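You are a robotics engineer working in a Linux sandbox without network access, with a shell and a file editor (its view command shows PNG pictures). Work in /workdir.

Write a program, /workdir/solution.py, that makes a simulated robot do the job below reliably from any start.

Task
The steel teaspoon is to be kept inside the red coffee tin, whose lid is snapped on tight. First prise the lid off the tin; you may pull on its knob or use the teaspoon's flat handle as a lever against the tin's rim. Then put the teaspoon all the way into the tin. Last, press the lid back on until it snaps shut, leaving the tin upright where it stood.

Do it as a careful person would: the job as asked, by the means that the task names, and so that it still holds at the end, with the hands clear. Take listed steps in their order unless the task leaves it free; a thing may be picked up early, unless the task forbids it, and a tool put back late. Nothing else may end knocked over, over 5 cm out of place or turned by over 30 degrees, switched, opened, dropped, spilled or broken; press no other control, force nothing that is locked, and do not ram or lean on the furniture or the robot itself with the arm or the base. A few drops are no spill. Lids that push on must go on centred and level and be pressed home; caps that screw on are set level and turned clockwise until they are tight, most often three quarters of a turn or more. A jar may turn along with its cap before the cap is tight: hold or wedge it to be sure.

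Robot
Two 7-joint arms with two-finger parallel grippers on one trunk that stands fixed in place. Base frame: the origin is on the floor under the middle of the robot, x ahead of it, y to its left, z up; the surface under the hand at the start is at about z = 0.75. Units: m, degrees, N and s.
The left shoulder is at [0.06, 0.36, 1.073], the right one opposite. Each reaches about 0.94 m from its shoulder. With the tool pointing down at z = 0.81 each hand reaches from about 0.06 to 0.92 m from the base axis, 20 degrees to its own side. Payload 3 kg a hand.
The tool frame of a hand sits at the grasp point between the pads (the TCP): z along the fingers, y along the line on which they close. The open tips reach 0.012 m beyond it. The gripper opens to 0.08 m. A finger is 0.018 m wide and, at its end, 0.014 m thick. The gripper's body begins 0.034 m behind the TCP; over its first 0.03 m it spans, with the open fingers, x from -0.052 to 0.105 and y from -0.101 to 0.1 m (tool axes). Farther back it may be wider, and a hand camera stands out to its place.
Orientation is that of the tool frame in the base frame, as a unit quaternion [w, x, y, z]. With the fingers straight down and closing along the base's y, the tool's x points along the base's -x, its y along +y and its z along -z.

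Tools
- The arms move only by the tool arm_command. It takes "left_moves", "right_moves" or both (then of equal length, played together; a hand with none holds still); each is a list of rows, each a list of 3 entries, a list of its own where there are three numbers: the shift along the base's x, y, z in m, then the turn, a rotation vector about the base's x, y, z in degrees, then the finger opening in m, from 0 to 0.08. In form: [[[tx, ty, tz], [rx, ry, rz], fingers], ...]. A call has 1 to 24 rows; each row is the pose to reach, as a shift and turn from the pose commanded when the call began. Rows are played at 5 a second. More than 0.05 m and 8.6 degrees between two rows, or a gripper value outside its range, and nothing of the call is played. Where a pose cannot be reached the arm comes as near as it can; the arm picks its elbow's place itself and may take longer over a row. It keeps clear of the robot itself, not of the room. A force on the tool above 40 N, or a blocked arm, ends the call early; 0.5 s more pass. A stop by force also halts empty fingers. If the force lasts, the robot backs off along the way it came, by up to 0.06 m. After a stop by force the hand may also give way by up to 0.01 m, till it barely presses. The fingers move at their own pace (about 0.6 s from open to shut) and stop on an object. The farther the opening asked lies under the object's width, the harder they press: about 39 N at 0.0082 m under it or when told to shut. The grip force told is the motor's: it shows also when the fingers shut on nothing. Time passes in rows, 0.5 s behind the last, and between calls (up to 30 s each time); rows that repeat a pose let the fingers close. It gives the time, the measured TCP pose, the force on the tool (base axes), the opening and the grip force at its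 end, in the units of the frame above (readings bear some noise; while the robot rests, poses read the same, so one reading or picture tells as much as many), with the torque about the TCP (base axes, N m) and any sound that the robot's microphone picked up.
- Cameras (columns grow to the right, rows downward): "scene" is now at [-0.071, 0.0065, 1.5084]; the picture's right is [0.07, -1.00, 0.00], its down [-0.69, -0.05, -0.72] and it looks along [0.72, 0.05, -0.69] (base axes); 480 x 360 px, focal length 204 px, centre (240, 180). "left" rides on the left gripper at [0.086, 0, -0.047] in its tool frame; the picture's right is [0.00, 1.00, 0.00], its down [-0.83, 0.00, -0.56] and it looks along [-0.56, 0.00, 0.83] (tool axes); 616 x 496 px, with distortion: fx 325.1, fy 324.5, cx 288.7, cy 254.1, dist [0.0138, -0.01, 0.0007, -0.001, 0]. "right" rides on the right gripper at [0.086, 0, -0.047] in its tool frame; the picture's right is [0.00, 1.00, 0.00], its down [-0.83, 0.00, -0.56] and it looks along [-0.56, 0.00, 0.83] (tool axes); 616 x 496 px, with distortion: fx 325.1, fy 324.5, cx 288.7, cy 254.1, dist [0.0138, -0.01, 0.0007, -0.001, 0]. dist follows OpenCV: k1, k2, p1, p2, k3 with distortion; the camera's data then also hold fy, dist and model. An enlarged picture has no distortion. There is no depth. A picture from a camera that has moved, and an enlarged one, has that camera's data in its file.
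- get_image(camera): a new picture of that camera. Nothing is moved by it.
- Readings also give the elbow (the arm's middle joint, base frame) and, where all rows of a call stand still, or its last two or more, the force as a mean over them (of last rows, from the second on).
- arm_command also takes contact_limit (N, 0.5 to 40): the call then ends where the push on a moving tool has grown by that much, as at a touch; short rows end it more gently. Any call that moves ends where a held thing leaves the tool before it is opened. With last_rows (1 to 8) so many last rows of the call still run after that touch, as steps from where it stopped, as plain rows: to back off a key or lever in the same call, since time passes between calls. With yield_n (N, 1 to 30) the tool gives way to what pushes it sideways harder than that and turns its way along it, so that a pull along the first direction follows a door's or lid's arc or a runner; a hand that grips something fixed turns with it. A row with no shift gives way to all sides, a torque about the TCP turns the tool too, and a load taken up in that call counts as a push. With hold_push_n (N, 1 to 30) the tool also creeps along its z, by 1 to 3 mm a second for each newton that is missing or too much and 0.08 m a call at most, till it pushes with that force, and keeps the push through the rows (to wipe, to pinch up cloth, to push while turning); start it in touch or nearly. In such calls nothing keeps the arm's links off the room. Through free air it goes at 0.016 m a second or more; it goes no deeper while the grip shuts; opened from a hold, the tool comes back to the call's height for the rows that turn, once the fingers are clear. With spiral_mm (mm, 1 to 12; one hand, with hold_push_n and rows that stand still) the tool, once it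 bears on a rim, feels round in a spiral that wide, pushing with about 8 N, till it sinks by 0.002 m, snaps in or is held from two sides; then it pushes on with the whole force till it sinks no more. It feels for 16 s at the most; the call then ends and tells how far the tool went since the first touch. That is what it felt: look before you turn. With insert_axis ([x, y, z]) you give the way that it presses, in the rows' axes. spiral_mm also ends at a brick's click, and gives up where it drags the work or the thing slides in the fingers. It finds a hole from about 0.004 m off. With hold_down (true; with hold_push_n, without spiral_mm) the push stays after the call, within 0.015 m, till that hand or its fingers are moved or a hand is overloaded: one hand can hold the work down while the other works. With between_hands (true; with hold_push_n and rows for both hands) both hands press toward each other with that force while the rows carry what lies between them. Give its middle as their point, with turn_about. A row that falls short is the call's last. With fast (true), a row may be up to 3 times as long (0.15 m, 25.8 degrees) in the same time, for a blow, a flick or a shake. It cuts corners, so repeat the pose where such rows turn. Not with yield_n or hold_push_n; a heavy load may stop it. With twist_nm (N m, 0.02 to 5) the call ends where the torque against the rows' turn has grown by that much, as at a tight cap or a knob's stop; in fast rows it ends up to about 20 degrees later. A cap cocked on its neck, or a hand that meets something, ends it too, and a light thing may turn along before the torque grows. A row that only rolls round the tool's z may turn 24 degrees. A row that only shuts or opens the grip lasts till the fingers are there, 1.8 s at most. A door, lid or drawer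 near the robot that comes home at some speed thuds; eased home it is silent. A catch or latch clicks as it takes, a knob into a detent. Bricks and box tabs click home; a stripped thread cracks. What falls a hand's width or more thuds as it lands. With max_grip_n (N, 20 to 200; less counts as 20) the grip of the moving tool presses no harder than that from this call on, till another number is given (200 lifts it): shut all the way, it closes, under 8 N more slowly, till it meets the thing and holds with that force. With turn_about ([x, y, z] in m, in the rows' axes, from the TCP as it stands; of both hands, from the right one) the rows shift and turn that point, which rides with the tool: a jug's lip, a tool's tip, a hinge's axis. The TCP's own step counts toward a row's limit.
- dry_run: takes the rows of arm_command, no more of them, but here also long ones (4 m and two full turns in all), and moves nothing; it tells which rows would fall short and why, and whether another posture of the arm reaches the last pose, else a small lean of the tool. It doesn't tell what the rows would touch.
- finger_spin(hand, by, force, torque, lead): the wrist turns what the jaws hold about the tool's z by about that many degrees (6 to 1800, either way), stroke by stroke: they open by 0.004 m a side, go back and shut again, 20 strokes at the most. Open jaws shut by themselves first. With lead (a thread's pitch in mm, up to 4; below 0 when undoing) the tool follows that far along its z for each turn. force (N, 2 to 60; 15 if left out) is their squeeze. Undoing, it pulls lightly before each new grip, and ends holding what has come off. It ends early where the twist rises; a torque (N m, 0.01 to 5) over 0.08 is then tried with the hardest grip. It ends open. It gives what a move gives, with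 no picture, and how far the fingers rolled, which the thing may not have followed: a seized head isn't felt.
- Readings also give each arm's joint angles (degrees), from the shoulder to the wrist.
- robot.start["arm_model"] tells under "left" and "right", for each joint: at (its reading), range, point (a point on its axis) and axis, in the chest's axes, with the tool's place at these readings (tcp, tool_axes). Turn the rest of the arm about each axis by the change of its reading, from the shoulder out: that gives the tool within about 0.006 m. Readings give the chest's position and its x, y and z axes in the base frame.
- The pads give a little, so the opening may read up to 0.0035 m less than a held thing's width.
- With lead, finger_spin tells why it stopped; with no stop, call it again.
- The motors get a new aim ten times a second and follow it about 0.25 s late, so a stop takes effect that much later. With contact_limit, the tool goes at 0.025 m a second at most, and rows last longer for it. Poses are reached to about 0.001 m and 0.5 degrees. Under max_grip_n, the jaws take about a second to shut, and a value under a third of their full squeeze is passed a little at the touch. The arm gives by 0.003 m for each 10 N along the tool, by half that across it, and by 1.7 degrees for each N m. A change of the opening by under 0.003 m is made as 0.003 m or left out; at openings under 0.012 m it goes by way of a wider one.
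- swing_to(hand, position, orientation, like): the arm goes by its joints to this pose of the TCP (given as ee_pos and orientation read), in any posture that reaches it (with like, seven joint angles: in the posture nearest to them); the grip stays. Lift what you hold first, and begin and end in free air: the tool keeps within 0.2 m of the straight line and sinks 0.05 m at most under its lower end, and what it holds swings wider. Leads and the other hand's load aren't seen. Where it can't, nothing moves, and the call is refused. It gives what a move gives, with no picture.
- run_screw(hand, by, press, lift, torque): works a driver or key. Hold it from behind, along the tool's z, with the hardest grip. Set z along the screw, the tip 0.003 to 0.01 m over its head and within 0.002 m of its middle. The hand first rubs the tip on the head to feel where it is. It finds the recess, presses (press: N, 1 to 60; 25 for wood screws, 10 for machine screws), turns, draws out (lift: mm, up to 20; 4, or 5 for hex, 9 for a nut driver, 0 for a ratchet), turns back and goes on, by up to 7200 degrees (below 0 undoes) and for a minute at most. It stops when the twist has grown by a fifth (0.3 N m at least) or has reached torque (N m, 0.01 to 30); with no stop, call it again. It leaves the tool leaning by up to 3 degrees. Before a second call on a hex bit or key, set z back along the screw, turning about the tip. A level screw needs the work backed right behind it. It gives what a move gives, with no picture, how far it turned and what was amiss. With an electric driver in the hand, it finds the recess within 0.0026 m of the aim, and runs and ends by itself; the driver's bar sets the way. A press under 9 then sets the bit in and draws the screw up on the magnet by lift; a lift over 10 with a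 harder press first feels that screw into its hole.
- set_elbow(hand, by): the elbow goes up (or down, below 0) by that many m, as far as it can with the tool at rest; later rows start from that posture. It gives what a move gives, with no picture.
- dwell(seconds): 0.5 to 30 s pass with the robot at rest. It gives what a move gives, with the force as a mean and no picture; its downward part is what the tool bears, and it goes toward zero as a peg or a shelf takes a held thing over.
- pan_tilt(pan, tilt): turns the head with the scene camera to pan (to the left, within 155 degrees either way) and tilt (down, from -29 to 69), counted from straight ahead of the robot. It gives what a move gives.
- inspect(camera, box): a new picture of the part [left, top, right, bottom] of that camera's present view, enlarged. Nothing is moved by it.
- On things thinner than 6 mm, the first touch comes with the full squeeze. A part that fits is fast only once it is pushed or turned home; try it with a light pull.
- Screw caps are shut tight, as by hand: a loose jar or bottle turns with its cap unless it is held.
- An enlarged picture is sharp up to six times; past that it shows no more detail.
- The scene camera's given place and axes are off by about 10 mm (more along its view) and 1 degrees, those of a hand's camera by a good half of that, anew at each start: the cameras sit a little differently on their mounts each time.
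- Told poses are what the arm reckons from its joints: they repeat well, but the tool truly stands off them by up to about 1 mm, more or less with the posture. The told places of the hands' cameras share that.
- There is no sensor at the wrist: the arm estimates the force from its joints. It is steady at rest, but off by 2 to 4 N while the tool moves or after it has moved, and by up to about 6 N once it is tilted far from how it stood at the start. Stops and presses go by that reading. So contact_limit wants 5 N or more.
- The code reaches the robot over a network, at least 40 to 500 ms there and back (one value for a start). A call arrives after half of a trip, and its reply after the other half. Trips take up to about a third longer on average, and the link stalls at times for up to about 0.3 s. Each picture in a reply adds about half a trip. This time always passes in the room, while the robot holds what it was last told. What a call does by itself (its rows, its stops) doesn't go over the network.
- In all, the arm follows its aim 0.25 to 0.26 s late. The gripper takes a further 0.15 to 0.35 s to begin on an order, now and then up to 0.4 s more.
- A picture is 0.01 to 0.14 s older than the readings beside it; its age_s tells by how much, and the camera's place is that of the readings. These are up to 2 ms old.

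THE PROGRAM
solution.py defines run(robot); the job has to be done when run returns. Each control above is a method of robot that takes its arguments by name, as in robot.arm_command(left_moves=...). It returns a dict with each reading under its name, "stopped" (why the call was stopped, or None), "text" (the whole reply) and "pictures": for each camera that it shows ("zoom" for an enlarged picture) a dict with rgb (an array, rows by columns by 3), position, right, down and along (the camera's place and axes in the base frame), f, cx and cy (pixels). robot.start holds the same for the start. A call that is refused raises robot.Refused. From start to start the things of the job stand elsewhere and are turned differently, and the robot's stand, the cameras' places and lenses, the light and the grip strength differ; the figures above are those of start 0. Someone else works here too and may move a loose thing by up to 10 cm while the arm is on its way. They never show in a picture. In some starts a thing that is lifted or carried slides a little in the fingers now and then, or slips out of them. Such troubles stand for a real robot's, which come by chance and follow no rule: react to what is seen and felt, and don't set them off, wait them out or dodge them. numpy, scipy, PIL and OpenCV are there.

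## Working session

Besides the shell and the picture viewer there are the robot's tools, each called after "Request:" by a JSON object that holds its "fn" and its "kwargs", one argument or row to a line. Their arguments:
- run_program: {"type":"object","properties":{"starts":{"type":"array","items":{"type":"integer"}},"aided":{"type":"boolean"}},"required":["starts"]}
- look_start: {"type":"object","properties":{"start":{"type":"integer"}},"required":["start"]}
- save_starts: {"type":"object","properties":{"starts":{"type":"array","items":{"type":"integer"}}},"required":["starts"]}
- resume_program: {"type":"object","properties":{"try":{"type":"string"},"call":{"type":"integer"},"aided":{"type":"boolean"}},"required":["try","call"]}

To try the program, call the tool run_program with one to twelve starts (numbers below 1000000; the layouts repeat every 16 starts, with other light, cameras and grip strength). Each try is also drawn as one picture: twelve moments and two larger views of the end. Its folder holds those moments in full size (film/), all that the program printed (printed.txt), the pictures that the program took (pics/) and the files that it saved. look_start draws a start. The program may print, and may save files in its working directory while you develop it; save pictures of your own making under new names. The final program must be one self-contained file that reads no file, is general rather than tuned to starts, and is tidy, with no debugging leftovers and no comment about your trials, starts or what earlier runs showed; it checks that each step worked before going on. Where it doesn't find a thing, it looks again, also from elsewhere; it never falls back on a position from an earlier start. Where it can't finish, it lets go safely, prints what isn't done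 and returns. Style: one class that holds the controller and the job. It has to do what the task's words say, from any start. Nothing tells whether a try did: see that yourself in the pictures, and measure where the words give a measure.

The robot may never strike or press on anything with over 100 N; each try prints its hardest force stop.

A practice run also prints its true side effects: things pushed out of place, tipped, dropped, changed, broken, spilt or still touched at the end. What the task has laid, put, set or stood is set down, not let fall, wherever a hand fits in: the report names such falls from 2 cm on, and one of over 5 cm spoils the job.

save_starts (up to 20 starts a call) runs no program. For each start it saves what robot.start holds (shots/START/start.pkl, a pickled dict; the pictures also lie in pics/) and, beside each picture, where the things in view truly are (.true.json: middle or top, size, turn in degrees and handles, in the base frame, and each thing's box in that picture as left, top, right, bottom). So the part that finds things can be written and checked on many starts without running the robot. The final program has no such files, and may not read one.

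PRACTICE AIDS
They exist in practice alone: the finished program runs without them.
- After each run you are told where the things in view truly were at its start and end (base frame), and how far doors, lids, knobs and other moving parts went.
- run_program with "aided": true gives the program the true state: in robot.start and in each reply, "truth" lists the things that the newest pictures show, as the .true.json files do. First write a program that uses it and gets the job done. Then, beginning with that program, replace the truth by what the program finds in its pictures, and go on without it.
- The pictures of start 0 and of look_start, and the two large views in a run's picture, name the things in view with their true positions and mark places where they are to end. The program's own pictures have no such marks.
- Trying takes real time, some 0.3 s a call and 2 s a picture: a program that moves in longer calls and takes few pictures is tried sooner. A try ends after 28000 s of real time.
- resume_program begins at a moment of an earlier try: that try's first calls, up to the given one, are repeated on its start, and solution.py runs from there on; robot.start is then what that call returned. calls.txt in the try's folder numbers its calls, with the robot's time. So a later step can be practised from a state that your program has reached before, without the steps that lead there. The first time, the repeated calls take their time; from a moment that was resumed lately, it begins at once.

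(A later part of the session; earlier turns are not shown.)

View /workdir/my/sheet0.png

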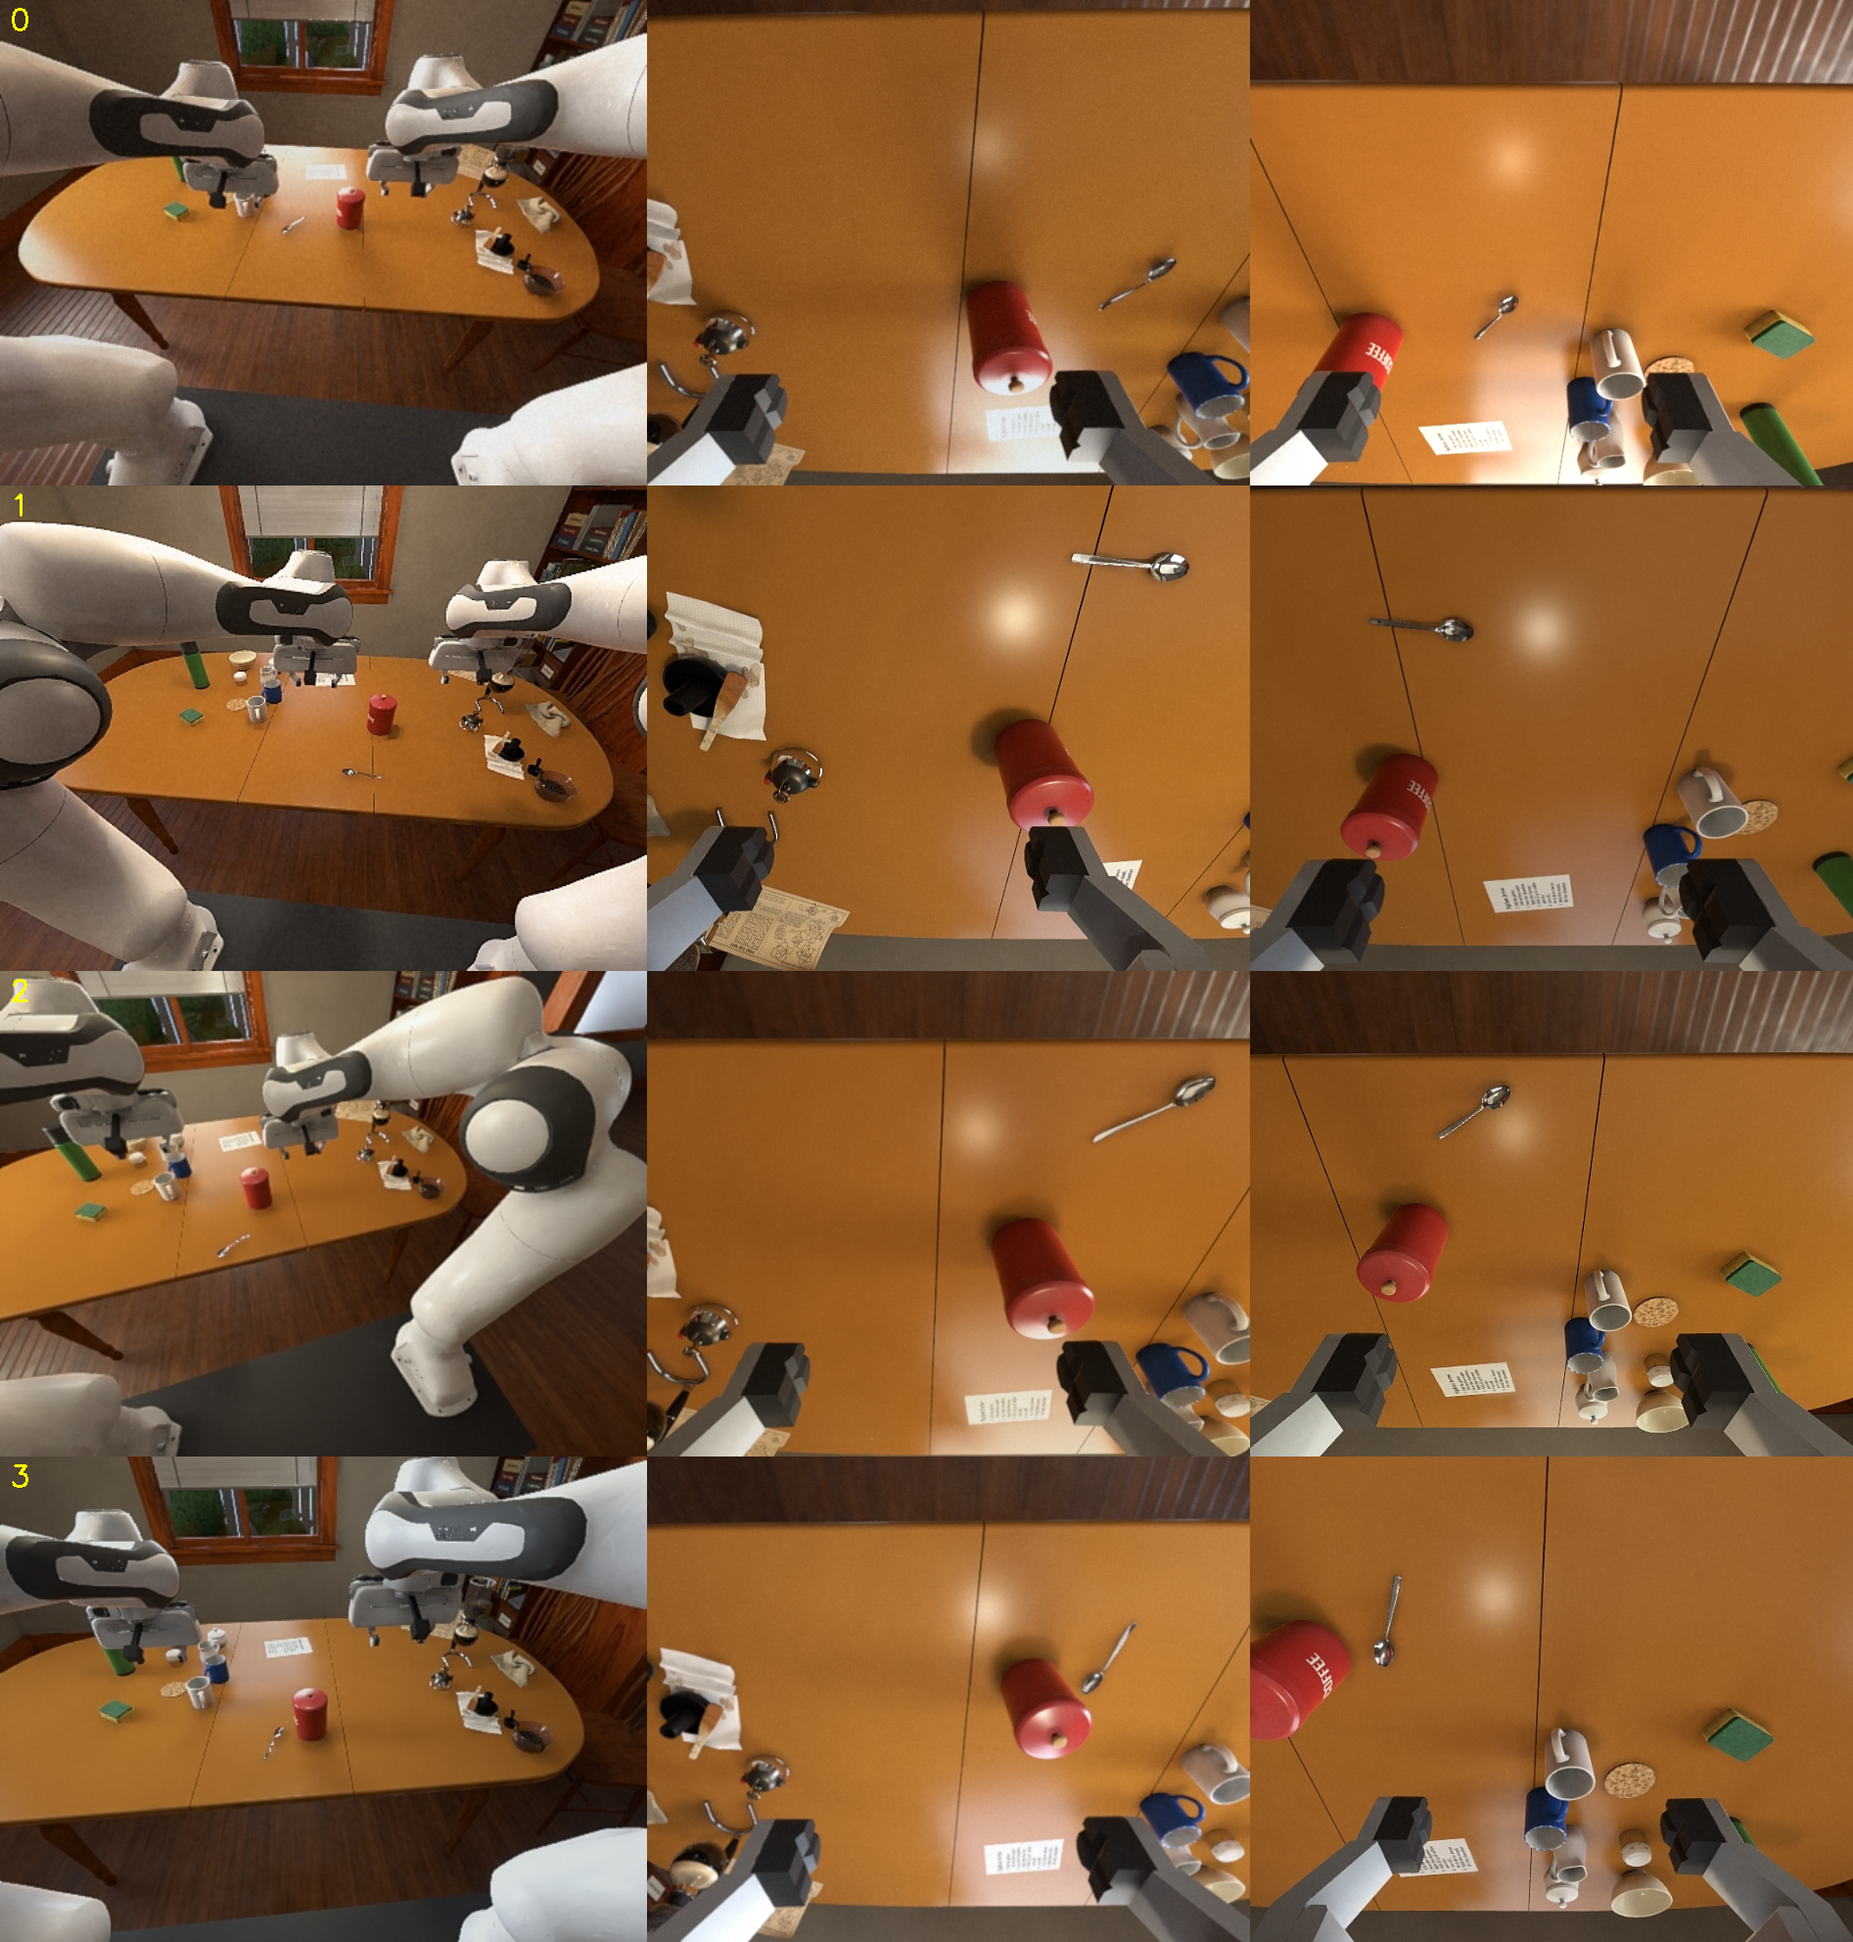

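View /workdir/my/sheet1.png

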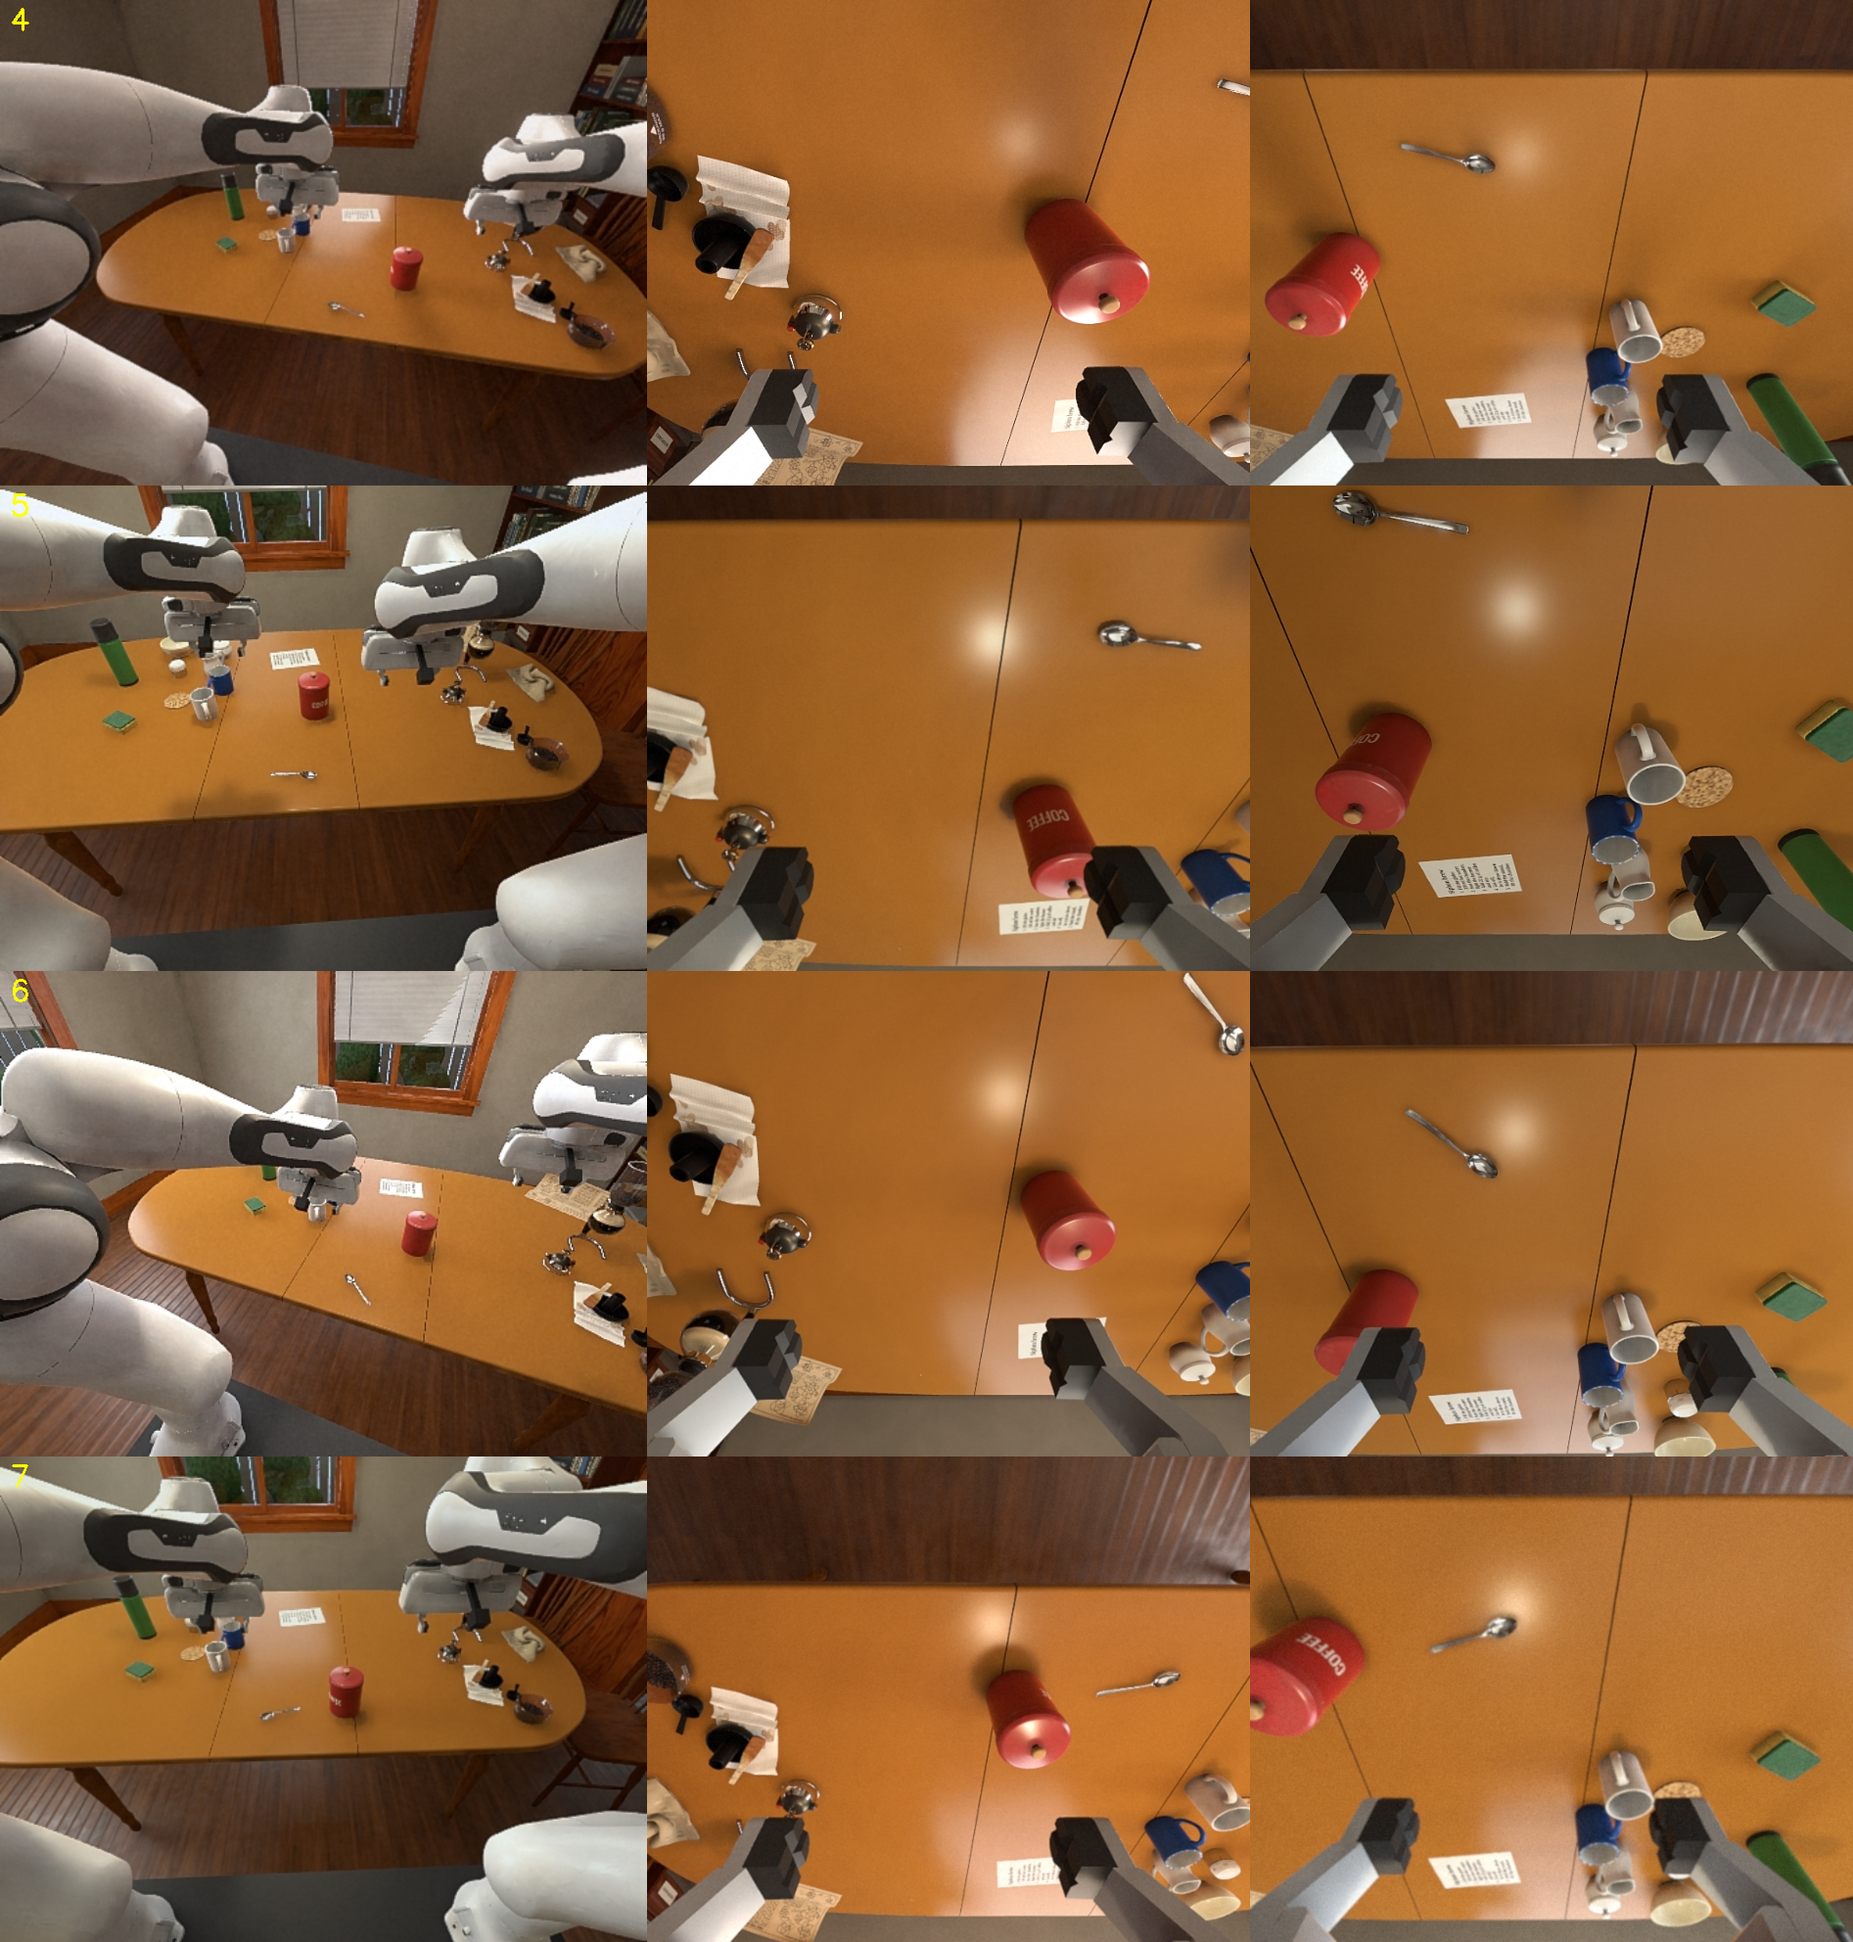

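```bash
mkdir -p /workdir/dev; cd /workdir; cat > dev/base.py <<'EOF'
import numpy as np, cv2, pickle
from scipy.spatial.transform import Rotation as Rot
np.set_printoptions(precision=4, suppress=True, linewidth=160)
DOWN = np.diag([-1.0, 1.0, -1.0])
def rx(d): return Rot.from_euler('x', d, degrees=True).as_matrix()
def ry(d): return Rot.from_euler('y', d, degrees=True).as_matrix()
def rz(d): return Rot.from_euler('z', d, degrees=True).as_matrix()
def tool(yaw=0, pitch=0, roll=0):
    "pitch: fingers lean outward along the heading yaw; roll about tool z"
    return rz(yaw) @ ry(-pitch) @ DOWN @ rz(roll)
class Dev:
    def __init__(s, robot):
        s.r = robot; s.last = robot.start; s.cmd = {}; s.g = {}
        s.truth = {}
        s.take(robot.start)
        for h in ('left', 'right'):
            s.cmd[h] = s.pose(h); s.g[h] = s.last[h + '_grip_width']
            if s.last[h + '_grip_force'] > 5: s.g[h] = 0.0
    def take(s, rep):
        if 'left_ee_pos' in rep: s.last = rep
        t = rep.get('truth')
        if t:
            if isinstance(t, dict): t = t.get('things', t)
            if isinstance(t, dict):
                t = [o for v in t.values() for o in (v['things'] if isinstance(v, dict) else v)]
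            for o in t: s.truth[o['name']] = o
        return rep
    def pose(s, h):
        q = s.last[h + '_orientation']
        return np.array(s.last[h + '_ee_pos']), Rot.from_quat([q[1], q[2], q[3], q[0]]).as_matrix()
    def F(s, h): return np.array(s.last[h + '_contact_force'])
    def show(s, tag, hands=('left', 'right')):
        L = s.last
        for h in hands:
            print(f"{tag:14s} t={L['clock']:.1f} {h[0]} p={np.array(L[h+'_ee_pos'])} F={np.array(L[h+'_contact_force'])} M={np.array(L[h+'_moment'])} w={L[h+'_grip_width']} gf={L[h+'_grip_force']}", 'STOP:' + str(L['stopped']) if L.get('stopped') else '')
        extra = [l for l in L['text'].split('\n') if not l.startswith(('left_', 'right_', 'clock', 'chest', 'head'))]
        if extra: print('     ', ' | '.join(extra)[:600])
    def go(s, step=0.04, ang=7.5, hold=0, quiet=False, tag='go', **kw):
        goals = {h: kw.pop(h) for h in ('left', 'right') if h in kw}
        n = 1; plan = {}
        for h, gl in goals.items():
            p0, R0 = s.cmd[h]
            p = p0 if gl[0] is None else np.array(gl[0], float)
            R = R0 if len(gl) < 2 or gl[1] is None else gl[1]
            g = s.g[h] if len(gl) < 3 or gl[2] is None else gl[2]
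            rv = Rot.from_matrix(R @ R0.T).as_rotvec(degrees=True)
            n = max(n, int(np.ceil(np.linalg.norm(p - p0) / step - 1e-6)), int(np.ceil(np.linalg.norm(rv) / ang - 1e-6)))
            plan[h] = (p - p0, rv, g)
        done = 0; tot = n + hold
        while done < tot:
            k = min(24, tot - done); args = {}
            for h, (d, rv, g) in plan.items():
                fr = [(min(done + i + 1, n) - min(done, n)) / n for i in range(k)]
                args[h + '_moves'] = [[(d * f).tolist(), (rv * f).tolist(), float(g)] for f in fr]
            rep = s.take(s.r.arm_command(**args, **kw))
            for h, (d, rv, g) in plan.items():
                s.g[h] = g
                p0, R0 = s.cmd[h]
                s.cmd[h] = (p0 + d * fr[-1], Rot.from_rotvec(rv * fr[-1], degrees=True).as_matrix() @ R0)
                if rep.get('stopped') or 'hold_push_n' in kw or 'yield_n' in kw: s.cmd[h] = s.pose(h)
            done += k
            if rep.get('stopped'): break
        if not quiet: s.show(tag, tuple(goals))
        return rep
    def img(s, cam):
        rep = s.take(s.r.get_image(camera=cam)); return rep['pictures'][cam]
    def zoom(s, cam, box):
        rep = s.take(s.r.inspect(camera=cam, box=[int(b) for b in box])); return rep['pictures']['zoom']
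    def proj(s, pic, P):
        d = np.asarray(P) - pic['position']
        return np.array([pic['cx'] + pic['f'] * d @ pic['right'] / (d @ pic['along']), pic['cy'] + pic['f'] * d @ pic['down'] / (d @ pic['along'])])
    def T(s, name):
        return {'tin': s.truth.get('red coffee tin'), 'lid': s.truth.get('coffee tin lid'), 'spoon': s.truth.get('teaspoon')}[name]
    def tell(s, cam='scene'):
        s.img(cam)
        for n in ('tin', 'lid', 'spoon'):
            o = s.T(n)
            if o: print('      ', n, o['centre'], 'yaw', o['yaw'], 'tilt', o['tilt'], o['foot_top_z'])
EOF
cat > dev/e1.py <<'EOF'
def run(robot):
    print(robot.start.get('truth'))
    d = Dev(robot)
    c = np.array(d.T('tin')['centre']); c[2] = 0
    # side view
    R = tool(20, 56)
    u = rz(20) @ [1, 0, 0]
    cam = c - u * 0.19 + [0, 0, 0.875]
    p = cam - R @ [0.086, 0, -0.047]
    d.go(right=(p + [0, 0, 0.12], R))
    rep = d.go(right=(p, R))
    print(rep.keys(), rep['pictures'].keys())
    print(rep['text'])
    pic = d.img('right')
    uv = d.proj(pic, c + [0, 0, 0.875])
    d.zoom('right', [uv[0] - 120, uv[1] - 95, uv[0] + 120, uv[1] + 95])
    d.zoom('right', [uv[0] + 50, uv[1] - 40, uv[0] + 150, uv[1] + 40])
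    uv = d.proj(pic, c + [0, 0, 0.9])
    d.zoom('right', [uv[0] - 50, uv[1] - 40, uv[0] + 50, uv[1] + 40])
    uv = d.proj(pic, c + [0, 0, 0.77])
    d.zoom('right', [uv[0] - 120, max(0,uv[1] - 95), uv[0] + 120, max(0,uv[1] - 95)+190])
    d.go(right=(p + [0, 0, 0.12], R))
    d.go(right=(c + [0, 0, 0.98], tool(20), 0.05))
    d.go(right=(c + [0, 0, 0.912], tool(20), 0.05), step=0.02)
    d.img('right')
    d.go(right=(None, None, 0.0), hold=4, tag='grip')
    d.take(robot.dwell(seconds=1)); d.show('dwell', ['right'])
    for i in range(4):
        d.go(right=(d.cmd['right'][0] + [0, 0, 0.004],), hold=3, tag='lift')
        d.tell('right')
    d.go(right=(c + [0, 0, 0.912],), step=0.004)
    d.go(right=(None, None, 0.05), hold=3)
    d.go(right=(c + [0, 0, 1.0],))
EOF
cat > mk.sh <<'EOF'
#!/bin/bash
cat /workdir/dev/base.py /workdir/dev/$1.py > /workdir/solution.py
EOF
chmod +x mk.sh; ./mk.sh e1
```

```text
(no output)
```

Request:
{"fn": "run_program", "kwargs": {
  "starts": [7],
  "aided": true
}}

```text
start 7: the program crashed; ended at 4 s after 4 calls; force stops 0; side effects: none; picture: runs/002_start7/film.png
truly, at the start (base frame, m): red coffee tin middle [0.674, -0.112, 0.817], turned -147.0 degrees; teaspoon middle [0.652, 0.106, 0.757], turned 109.0 degrees; coffee tin lid middle [0.674, -0.112, 0.893], turned -147.0 degrees
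truly, at the end (base frame, m): red coffee tin middle [0.674, -0.112, 0.817], turned -147.0 degrees; teaspoon middle [0.652, 0.106, 0.757], turned 109.0 degrees; coffee tin lid middle [0.674, -0.112, 0.893], turned -147.0 degrees
s end (1 is at the shoulder); short by 0.018 m and 0.0 degrees) | right joints allow a turn about the tool's z of: [130.0, -200.0]
dict_keys(['stopped', 'text', 'clock', 'left_ee_pos', 'left_orientation', 'left_contact_force', 'left_moment', 'left_grip_width', 'left_grip_force', 'left_joint angles', 'left_elbow', 'right_ee_pos', 'right_orientation', 'right_contact_force', 'right_moment', 'right_grip_width', 'right_grip_force', 'right_joint angles', 'right_elbow', 'right hand out of reach, approached as far as the arm can', "right joints allow a turn about the tool's z of", 'chest position', 'chest axes', 'head pan, tilt', 'truth', 'pictures']) dict_keys([])
clock: 3.5
left_ee_pos: [0.5639, 0.1957, 1.136]
left_orientation: [0.0, 0.001, 1.0, 0.0]
left_contact_force: [0.8, -1.2, 2.8]
left_moment: [0.13, 0.23, 0.03]
left_grip_width: 0.0799
left_grip_force: 0.0
left_joint angles: [11.8, -5.4, 6.0, 115.1, 0.6, 70.2, 17.5]
left_elbow: [0.1088, 0.3411, 1.395]
right_ee_pos: [0.5773, -0.1465, 1.018]
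right_orientation: [0.463, -0.152, 0.869, 0.082]
right_contact_force: [0.1, 0.2, 0.9]
right_moment: [-0.28, 0.24, 0.19]
right_grip_width: 0.0799
right_grip_force: 0.0
right_joint angles: [7.1, 5.6, 18.8, 151.2, 10.8, -33.0, -7.2]
right_elbow: [0.164, -0.32, 1.3799]
right hand out of reach, approached as far as the arm can: row 1 (row 1: joint 6 at its end (1 is at the shoulder); short by 0.018 m and 0.0 degrees)
right joints allow a turn about the tool's z of: [130.0, -200.0]
chest position: [-0.0, 0.0, 1.0729]
chest axes: [[1.0, 0.0, 0.0], [0.0, 1.0, -0.0001], [0.0, 0.0001, 1.0]]
head pan, tilt: [-1.8, 44.7]
Traceback (most recent call last):
  File "solution.py", line 94, in run
    d.zoom('right', [uv[0] - 120, uv[1] - 95, uv[0] + 120, uv[1] + 95])
    ~~~~~~^^^^^^^^^^^^^^^^^^^^^^^^^^^^^^^^^^^^^^^^^^^^^^^^^^^^^^^^^^^^^
  File "solution.py", line 68, in zoom
    rep = s.take(s.r.inspect(camera=cam, box=[int(b) for b in box])); return rep['pictures']['zoom']
                 ~~~~~~~~~~~^^^^^^^^^^^^^^^^^^^^^^^^^^^^^^^^^^^^^^^
Refused: -10 is not a number from 0 to 496
```

```bash
cd /workdir; python3 - <<'EOF'
s=open('dev/base.py').read()
s=s.replace("""        rep = s.take(s.r.inspect(camera=cam, box=[int(b) for b in box]))""","""        box = np.clip(box, 0, [616, 496, 616, 496] if cam != 'scene' else [480, 360, 480, 360])
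        rep = s.take(s.r.inspect(camera=cam, box=[int(b) for b in box]))""")
s=s.replace("not l.startswith(('left_', 'right_', 'clock', 'chest', 'head'))","not l.startswith(('left_', 'right_', 'clock', 'chest', 'head', 'right joints allow', 'left joints allow'))")
open('dev/base.py','w').write(s)
s=open('dev/e1.py').read()
s=s.replace("R = tool(20, 56)","R = tool(20, 45)").replace("[0, 0, 0.875]\n    p","[0, 0, 0.87]\n    p").replace("print(robot.start.get('truth'))","").replace("    print(rep.keys(), rep['pictures'].keys())\n    print(rep['text'])\n","")
open('dev/e1.py','w').write(s)
EOF
./mk.sh e1; cat runs/002_start7/calls.txt; ls runs/002_start7 runs/002_start7/*/
```

```text
1 2.2 s arm_command
2 3.5 s arm_command
3 3.6 s get_image
runs/002_start7:
calls.txt
film
film.png
pics
printed.txt
solution.py

runs/002_start7/film/:
00_0s.png
01_0s.png
02_0s.png
03_0s.png
04_0s.png
05_0s.png
06_4s.png
07_4s.png
08_4s.png
09_4s.png
10_4s.png
11_4s.png

runs/002_start7/pics/:
000_left.json
000_left.png
000_right.json
000_right.png
000_scene.json
000_scene.png
003_right.json
003_right.png
```

Request:
{"fn": "run_program", "kwargs": {
  "starts": [5],
  "aided": true
}}

```text
start 5: the program ran to its end; ended at 24 s after 24 calls; force stops 0; side effects: none; picture: runs/003_start5/film.png
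truly, at the start (base frame, m): red coffee tin middle [0.857, -0.034, 0.817], turned -65.0 degrees; teaspoon middle [0.558, 0.044, 0.757], turned -99.0 degrees; coffee tin lid middle [0.857, -0.034, 0.893], turned -65.0 degrees; mug middle [0.85, 0.35, 0.797], turned -160.0 degrees
truly, at the end (base frame, m): red coffee tin middle [0.857, -0.034, 0.817], turned -65.0 degrees; teaspoon middle [0.558, 0.044, 0.757], turned -99.0 degrees; coffee tin lid middle [0.857, -0.034, 0.893], turned -65.0 degrees; mug middle [0.85, 0.35, 0.797], turned -160.0 degrees
go             t=2.4 r p=[ 0.7666 -0.066   1.0177] F=[ 0.4 -1.5  0.7] M=[-0.07  0.11  0.18] w=0.0799 gf=0.0 
go             t=3.5 r p=[ 0.7671 -0.067   0.8982] F=[-0.8 -1.4  1.4] M=[-0.01  0.25  0.24] w=0.0799 gf=0.0 
go             t=5.5 r p=[ 0.7671 -0.0667  1.0169] F=[-0.1 -1.1 -0.1] M=[0.04 0.03 0.12] w=0.0799 gf=0.1 
go             t=7.3 r p=[ 0.8345 -0.0426  0.9879] F=[-0.1 -0.7 -0.2] M=[0.15 0.03 0.05] w=0.05 gf=0.1 
      right hand out of reach, approached as far as the arm can: row 5 (row 5: the arm is stretched; short by 0.008 m and 3.0 degrees)
go             t=8.7 r p=[ 0.8348 -0.0427  0.9211] F=[ 0.8 -1.2  2.1] M=[-0.02  0.28  0.1 ] w=0.05 gf=0.0 
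grip           t=11.0 r p=[ 0.8345 -0.0418  0.9212] F=[ 1.  -1.2  1.8] M=[-0.03  0.23  0.11] w=0.0 gf=27.2 
dwell          t=12.6 r p=[ 0.8345 -0.0418  0.9212] F=[ 1.1 -1.2  1.8] M=[-0.03  0.24  0.11] w=0.0 gf=26.8 
lift           t=14.0 r p=[ 0.8345 -0.042   0.9249] F=[ 0.9 -0.5  0.9] M=[0.01 0.34 0.21] w=0.0 gf=26.7 
       tin [0.857, -0.034, 0.817] yaw -65.0 tilt 0 [0.75, 0.885]
       lid [0.857, -0.034, 0.893] yaw -65.0 tilt 0 [0.871, 0.915]
       spoon [0.558, 0.044, 0.757] yaw -99.0 tilt 0 [0.75, 0.764]
lift           t=15.6 r p=[ 0.8343 -0.0421  0.9289] F=[ 0.2 -0.1  0.1] M=[-0.01  0.01 -0.05] w=0.0 gf=26.2 
       tin [0.857, -0.034, 0.817] yaw -65.0 tilt 0 [0.75, 0.885]
       lid [0.857, -0.034, 0.893] yaw -65.0 tilt 0 [0.871, 0.915]
       spoon [0.558, 0.044, 0.757] yaw -99.0 tilt 0 [0.75, 0.764]
lift           t=17.1 r p=[ 0.8343 -0.0419  0.933 ] F=[ 0.1  0.4 -0.8] M=[ 0.09  0.08 -0.14] w=0.0 gf=26.8 
       tin [0.857, -0.034, 0.817] yaw -65.0 tilt 0 [0.75, 0.885]
       lid [0.857, -0.034, 0.893] yaw -65.0 tilt 0 [0.871, 0.915]
       spoon [0.558, 0.044, 0.757] yaw -99.0 tilt 0 [0.75, 0.764]
lift           t=18.7 r p=[ 0.8345 -0.0421  0.9367] F=[-0.1  1.  -0.6] M=[-0.18 -0.08 -0.06] w=0.0 gf=26.8 
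       tin [0.857, -0.034, 0.817] yaw -65.0 tilt 0 [0.75, 0.885]
       lid [0.857, -0.034, 0.893] yaw -65.0 tilt 0 [0.871, 0.915]
       spoon [0.558, 0.044, 0.757] yaw -99.0 tilt 0 [0.75, 0.764]
go             t=20.2 r p=[ 0.8341 -0.0418  0.9212] F=[ 0.4 -0.3  1.3] M=[0.06 0.19 0.07] w=0.0 gf=26.6 
go             t=22.2 r p=[ 0.8341 -0.0418  0.9212] F=[ 0.4 -0.3  1.3] M=[0.06 0.19 0.07] w=0.0501 gf=0.1 
go             t=24.1 r p=[ 0.8324 -0.0432  1.0088] F=[-0.3 -1.  -0.3] M=[0.13 0.04 0.05] w=0.0501 gf=0.1
```

```bash
cd /workdir; ls runs/003_start5/pics; cat > dev/mont.py <<'EOF'
import sys, cv2, numpy as np
out=sys.argv[1]; cols=int(sys.argv[2]); w=int(sys.argv[3]); fs=sys.argv[4:]
ims=[]
for f in fs:
    im=cv2.imread(f); h=int(w*0.805)
    s=min(w/im.shape[1],h/im.shape[0]); im=cv2.resize(im,None,fx=s,fy=s,interpolation=cv2.INTER_AREA if s<1 else cv2.INTER_CUBIC)
    c=np.zeros((h,w,3),np.uint8); c[:im.shape[0],:im.shape[1]]=im[:h,:w]
    p=f.split('/'); cv2.putText(c,(p[-3] if len(p)>2 else '')+' '+p[-1][:-4],(4,14),0,0.45,(0,255,255),1); ims.append(c)
while len(ims)%cols: ims.append(np.zeros_like(ims[0]))
cv2.imwrite(out,np.vstack([np.hstack(ims[i:i+cols]) for i in range(0,len(ims),cols)]))
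EOF
python3 dev/mont.py my/m.png 3 616 $(ls runs/003_start5/pics/00[1-9]*.png runs/003_start5/pics/01[0-2]*.png | head -6)
```

```text
000_left.json
000_left.png
000_right.json
000_right.png
000_scene.json
000_scene.png
003_right.json
003_right.png
004_zoom.json
004_zoom.png
005_zoom.json
005_zoom.png
006_zoom.json
006_zoom.png
007_zoom.json
007_zoom.png
012_right.json
012_right.png
017_right.json
017_right.png
019_right.json
019_right.png
022_right.json
022_right.png
024_right.json
024_right.png
```

View /workdir/my/m.png

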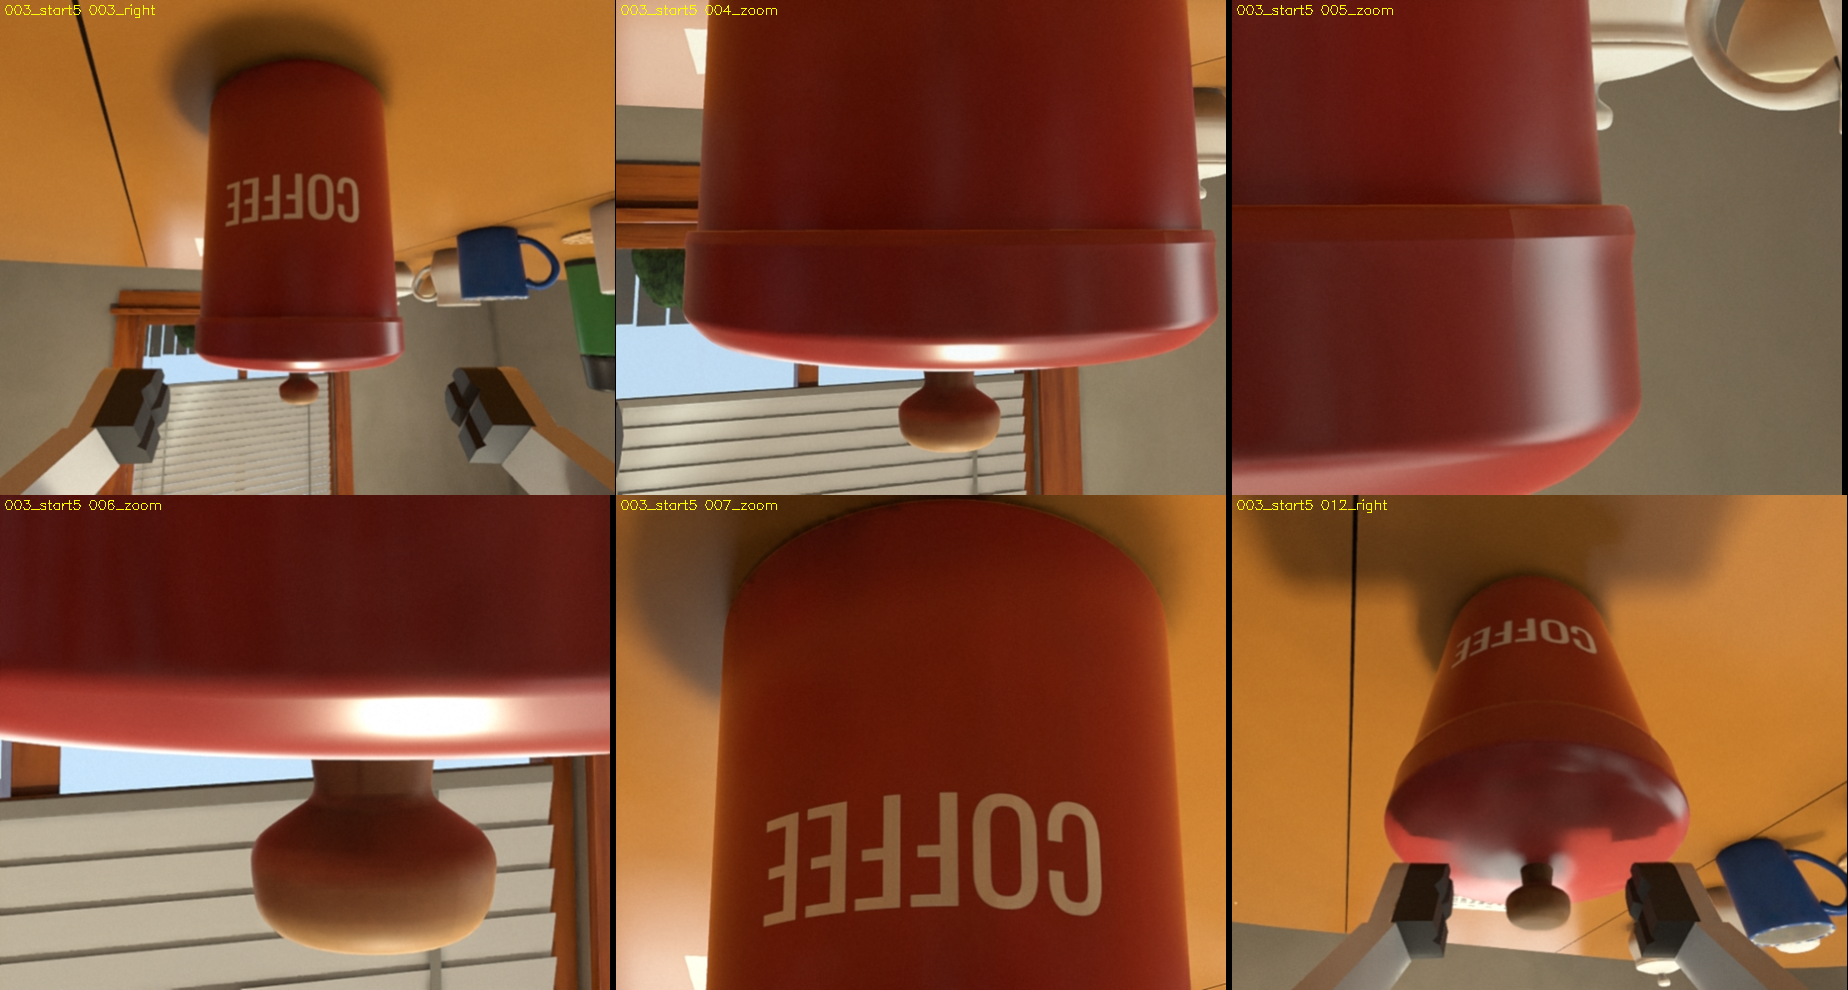

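```bash
cd /workdir; cat > dev/e2.py <<'EOF'
def run(robot):
    d = Dev(robot)
    c = np.array(d.T('tin')['centre']); c[2] = 0
    R = tool(20)
    d.go(right=(c + [0, 0, 0.98], R, 0.05))
    d.go(right=(c + [0, 0, 0.9115], R, 0.05), step=0.02)
    d.img('right')
    d.go(right=(None, None, 0.0), hold=4, tag='grip')
    d.take(robot.dwell(seconds=1)); d.show('dwell', ['right'])
    for i in range(4):
        d.go(right=(d.cmd['right'][0] + [0, 0, 0.004],), hold=3, tag='lift')
        d.tell('right')
    d.go(right=(d.cmd['right'][0] + [0, 0, 0.02],), hold=3, tag='lift')
    d.tell('right')
    d.go(right=(c + [0, 0, 0.9115],), step=0.004)
    d.go(right=(None, None, 0.05), hold=3)
    d.go(right=(c + [0, 0, 1.0],))
EOF
./mk.sh e2
```

```text
(no output)
```

Request:
{"fn": "run_program", "kwargs": {
  "starts": [7],
  "aided": true
}}

```text
start 7: the program ran to its end; ended at 22 s after 18 calls; force stops 0; side effects: none; picture: runs/004_start7/film.png
truly, at the start (base frame, m): red coffee tin middle [0.674, -0.112, 0.817], turned -147.0 degrees; teaspoon middle [0.652, 0.106, 0.757], turned 109.0 degrees; coffee tin lid middle [0.674, -0.112, 0.893], turned -147.0 degrees
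truly, at the end (base frame, m): red coffee tin middle [0.674, -0.112, 0.817], turned -147.0 degrees; teaspoon middle [0.652, 0.106, 0.757], turned 109.0 degrees; coffee tin lid middle [0.674, -0.112, 0.894], turned -147.0 degrees
go             t=2.8 r p=[ 0.6739 -0.1119  0.9798] F=[-1.2  0.5  0.7] M=[-0.26 -0.24  0.03] w=0.05 gf=0.1 
go             t=4.2 r p=[ 0.6742 -0.1111  0.9115] F=[ 1.2 -0.4  1.7] M=[-0.04  0.15  0.02] w=0.05 gf=0.0 
grip           t=6.4 r p=[ 0.6742 -0.1113  0.9113] F=[0.8 0.4 1.9] M=[-0.13  0.15  0.  ] w=0.0194 gf=38.7 
      heard: pop
dwell          t=8.1 r p=[ 0.6742 -0.1113  0.9113] F=[0.8 0.2 1.8] M=[-0.12  0.13 -0.01] w=0.0194 gf=39.5 
lift           t=9.5 r p=[ 0.674  -0.1114  0.9154] F=[-1.7 -0.9 -0.3] M=[ 0.05 -0.14 -0.02] w=0.0194 gf=38.9 
       tin [0.674, -0.112, 0.817] yaw -147.0 tilt 0 [0.75, 0.885]
       lid [0.674, -0.112, 0.897] yaw -147.0 tilt 0 [0.875, 0.919]
       spoon [0.652, 0.106, 0.757] yaw 109.0 tilt 0 [0.75, 0.764]
lift           t=11.1 r p=[ 0.6741 -0.1114  0.9191] F=[-1.2 -1.7 -1.6] M=[ 0.14 -0.04  0.03] w=0.0194 gf=38.9 
       tin [0.674, -0.112, 0.817] yaw -147.0 tilt 0 [0.75, 0.885]
       lid [0.674, -0.112, 0.901] yaw -147.0 tilt 0 [0.879, 0.923]
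       spoon [0.652, 0.106, 0.757] yaw 109.0 tilt 0 [0.75, 0.764]
lift           t=12.8 r p=[ 0.6738 -0.1115  0.9235] F=[-0.9 -0.3 -2.1] M=[ 0.09 -0.02  0.13] w=0.0194 gf=38.4 
       tin [0.674, -0.112, 0.817] yaw -147.0 tilt 0 [0.75, 0.885]
       lid [0.674, -0.112, 0.905] yaw -147.0 tilt 0 [0.883, 0.927]
       spoon [0.652, 0.106, 0.757] yaw 109.0 tilt 0 [0.75, 0.764]
lift           t=14.4 r p=[ 0.6741 -0.1113  0.9276] F=[ 0.5 -0.8 -3. ] M=[0.17 0.06 0.12] w=0.0194 gf=39.2 
       tin [0.674, -0.112, 0.817] yaw -147.0 tilt 0 [0.75, 0.885]
       lid [0.674, -0.112, 0.909] yaw -147.0 tilt 0 [0.887, 0.931]
       spoon [0.652, 0.106, 0.757] yaw 109.0 tilt 0 [0.75, 0.764]
lift           t=16.1 r p=[ 0.674  -0.1113  0.9473] F=[-0.6  1.2 -0.7] M=[-0.03 -0.08  0.1 ] w=0.0194 gf=39.3 
       tin [0.674, -0.112, 0.817] yaw -147.0 tilt 0 [0.75, 0.885]
       lid [0.674, -0.112, 0.929] yaw -147.0 tilt 0 [0.907, 0.951]
       spoon [0.652, 0.106, 0.757] yaw 109.0 tilt 0 [0.75, 0.764]
go             t=18.7 r p=[ 0.674  -0.1115  0.9124] F=[-0.9 -1.5  3.2] M=[0.08 0.06 0.1 ] w=0.0194 gf=38.6 
go             t=20.5 r p=[ 0.6741 -0.1116  0.9116] F=[ 0.8 -0.4  0.8] M=[-0.06  0.13  0.09] w=0.0505 gf=0.1 
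      heard: snap
go             t=21.8 r p=[ 0.6739 -0.1122  1.0001] F=[1.  0.2 0.4] M=[-0.12  0.05  0.  ] w=0.0505 gf=0.0
```

```bash
cd /workdir; cat > dev/e3.py <<'EOF'
def run(robot):
    d = Dev(robot)
    c = np.array(d.T('tin')['centre']); c[2] = 0
    R = tool(20)
    d.go(right=(c + [0, 0, 0.98], R, 0.05))
    d.go(right=(c + [0, 0, 0.9135], R, 0.03), step=0.02, hold=2)
    d.img('right')
    d.go(right=(None, None, 0.024), hold=4, tag='grip')
    d.go(right=(None, None, 0.0), hold=8, tag='grip', max_grip_n=20)
    d.go(right=(None, None, 0.0), hold=4, tag='grip', max_grip_n=200)
    d.take(robot.dwell(seconds=1)); d.show('dwell', ['right'])
    for i in range(8):
        d.go(right=(d.cmd['right'][0] + [0, 0, 0.0015],), hold=3, tag='lift')
        d.tell('right')
    d.go(right=(d.cmd['right'][0] + [0, 0, 0.03],), hold=3, tag='lift')
    d.tell('right')
    d.go(right=(d.cmd['right'][0] + [0, 0, 0.08],), hold=3, tag='lift')
    d.tell('right')
    d.go(right=(c + [0, 0, 0.93],), step=0.02)
    d.go(right=(c + [0, 0, 0.9135],), step=0.004)
    d.go(right=(None, None, 0.05), hold=3)
    d.go(right=(c + [0, 0, 1.0],))
EOF
./mk.sh e3
```

```text
(no output)
```

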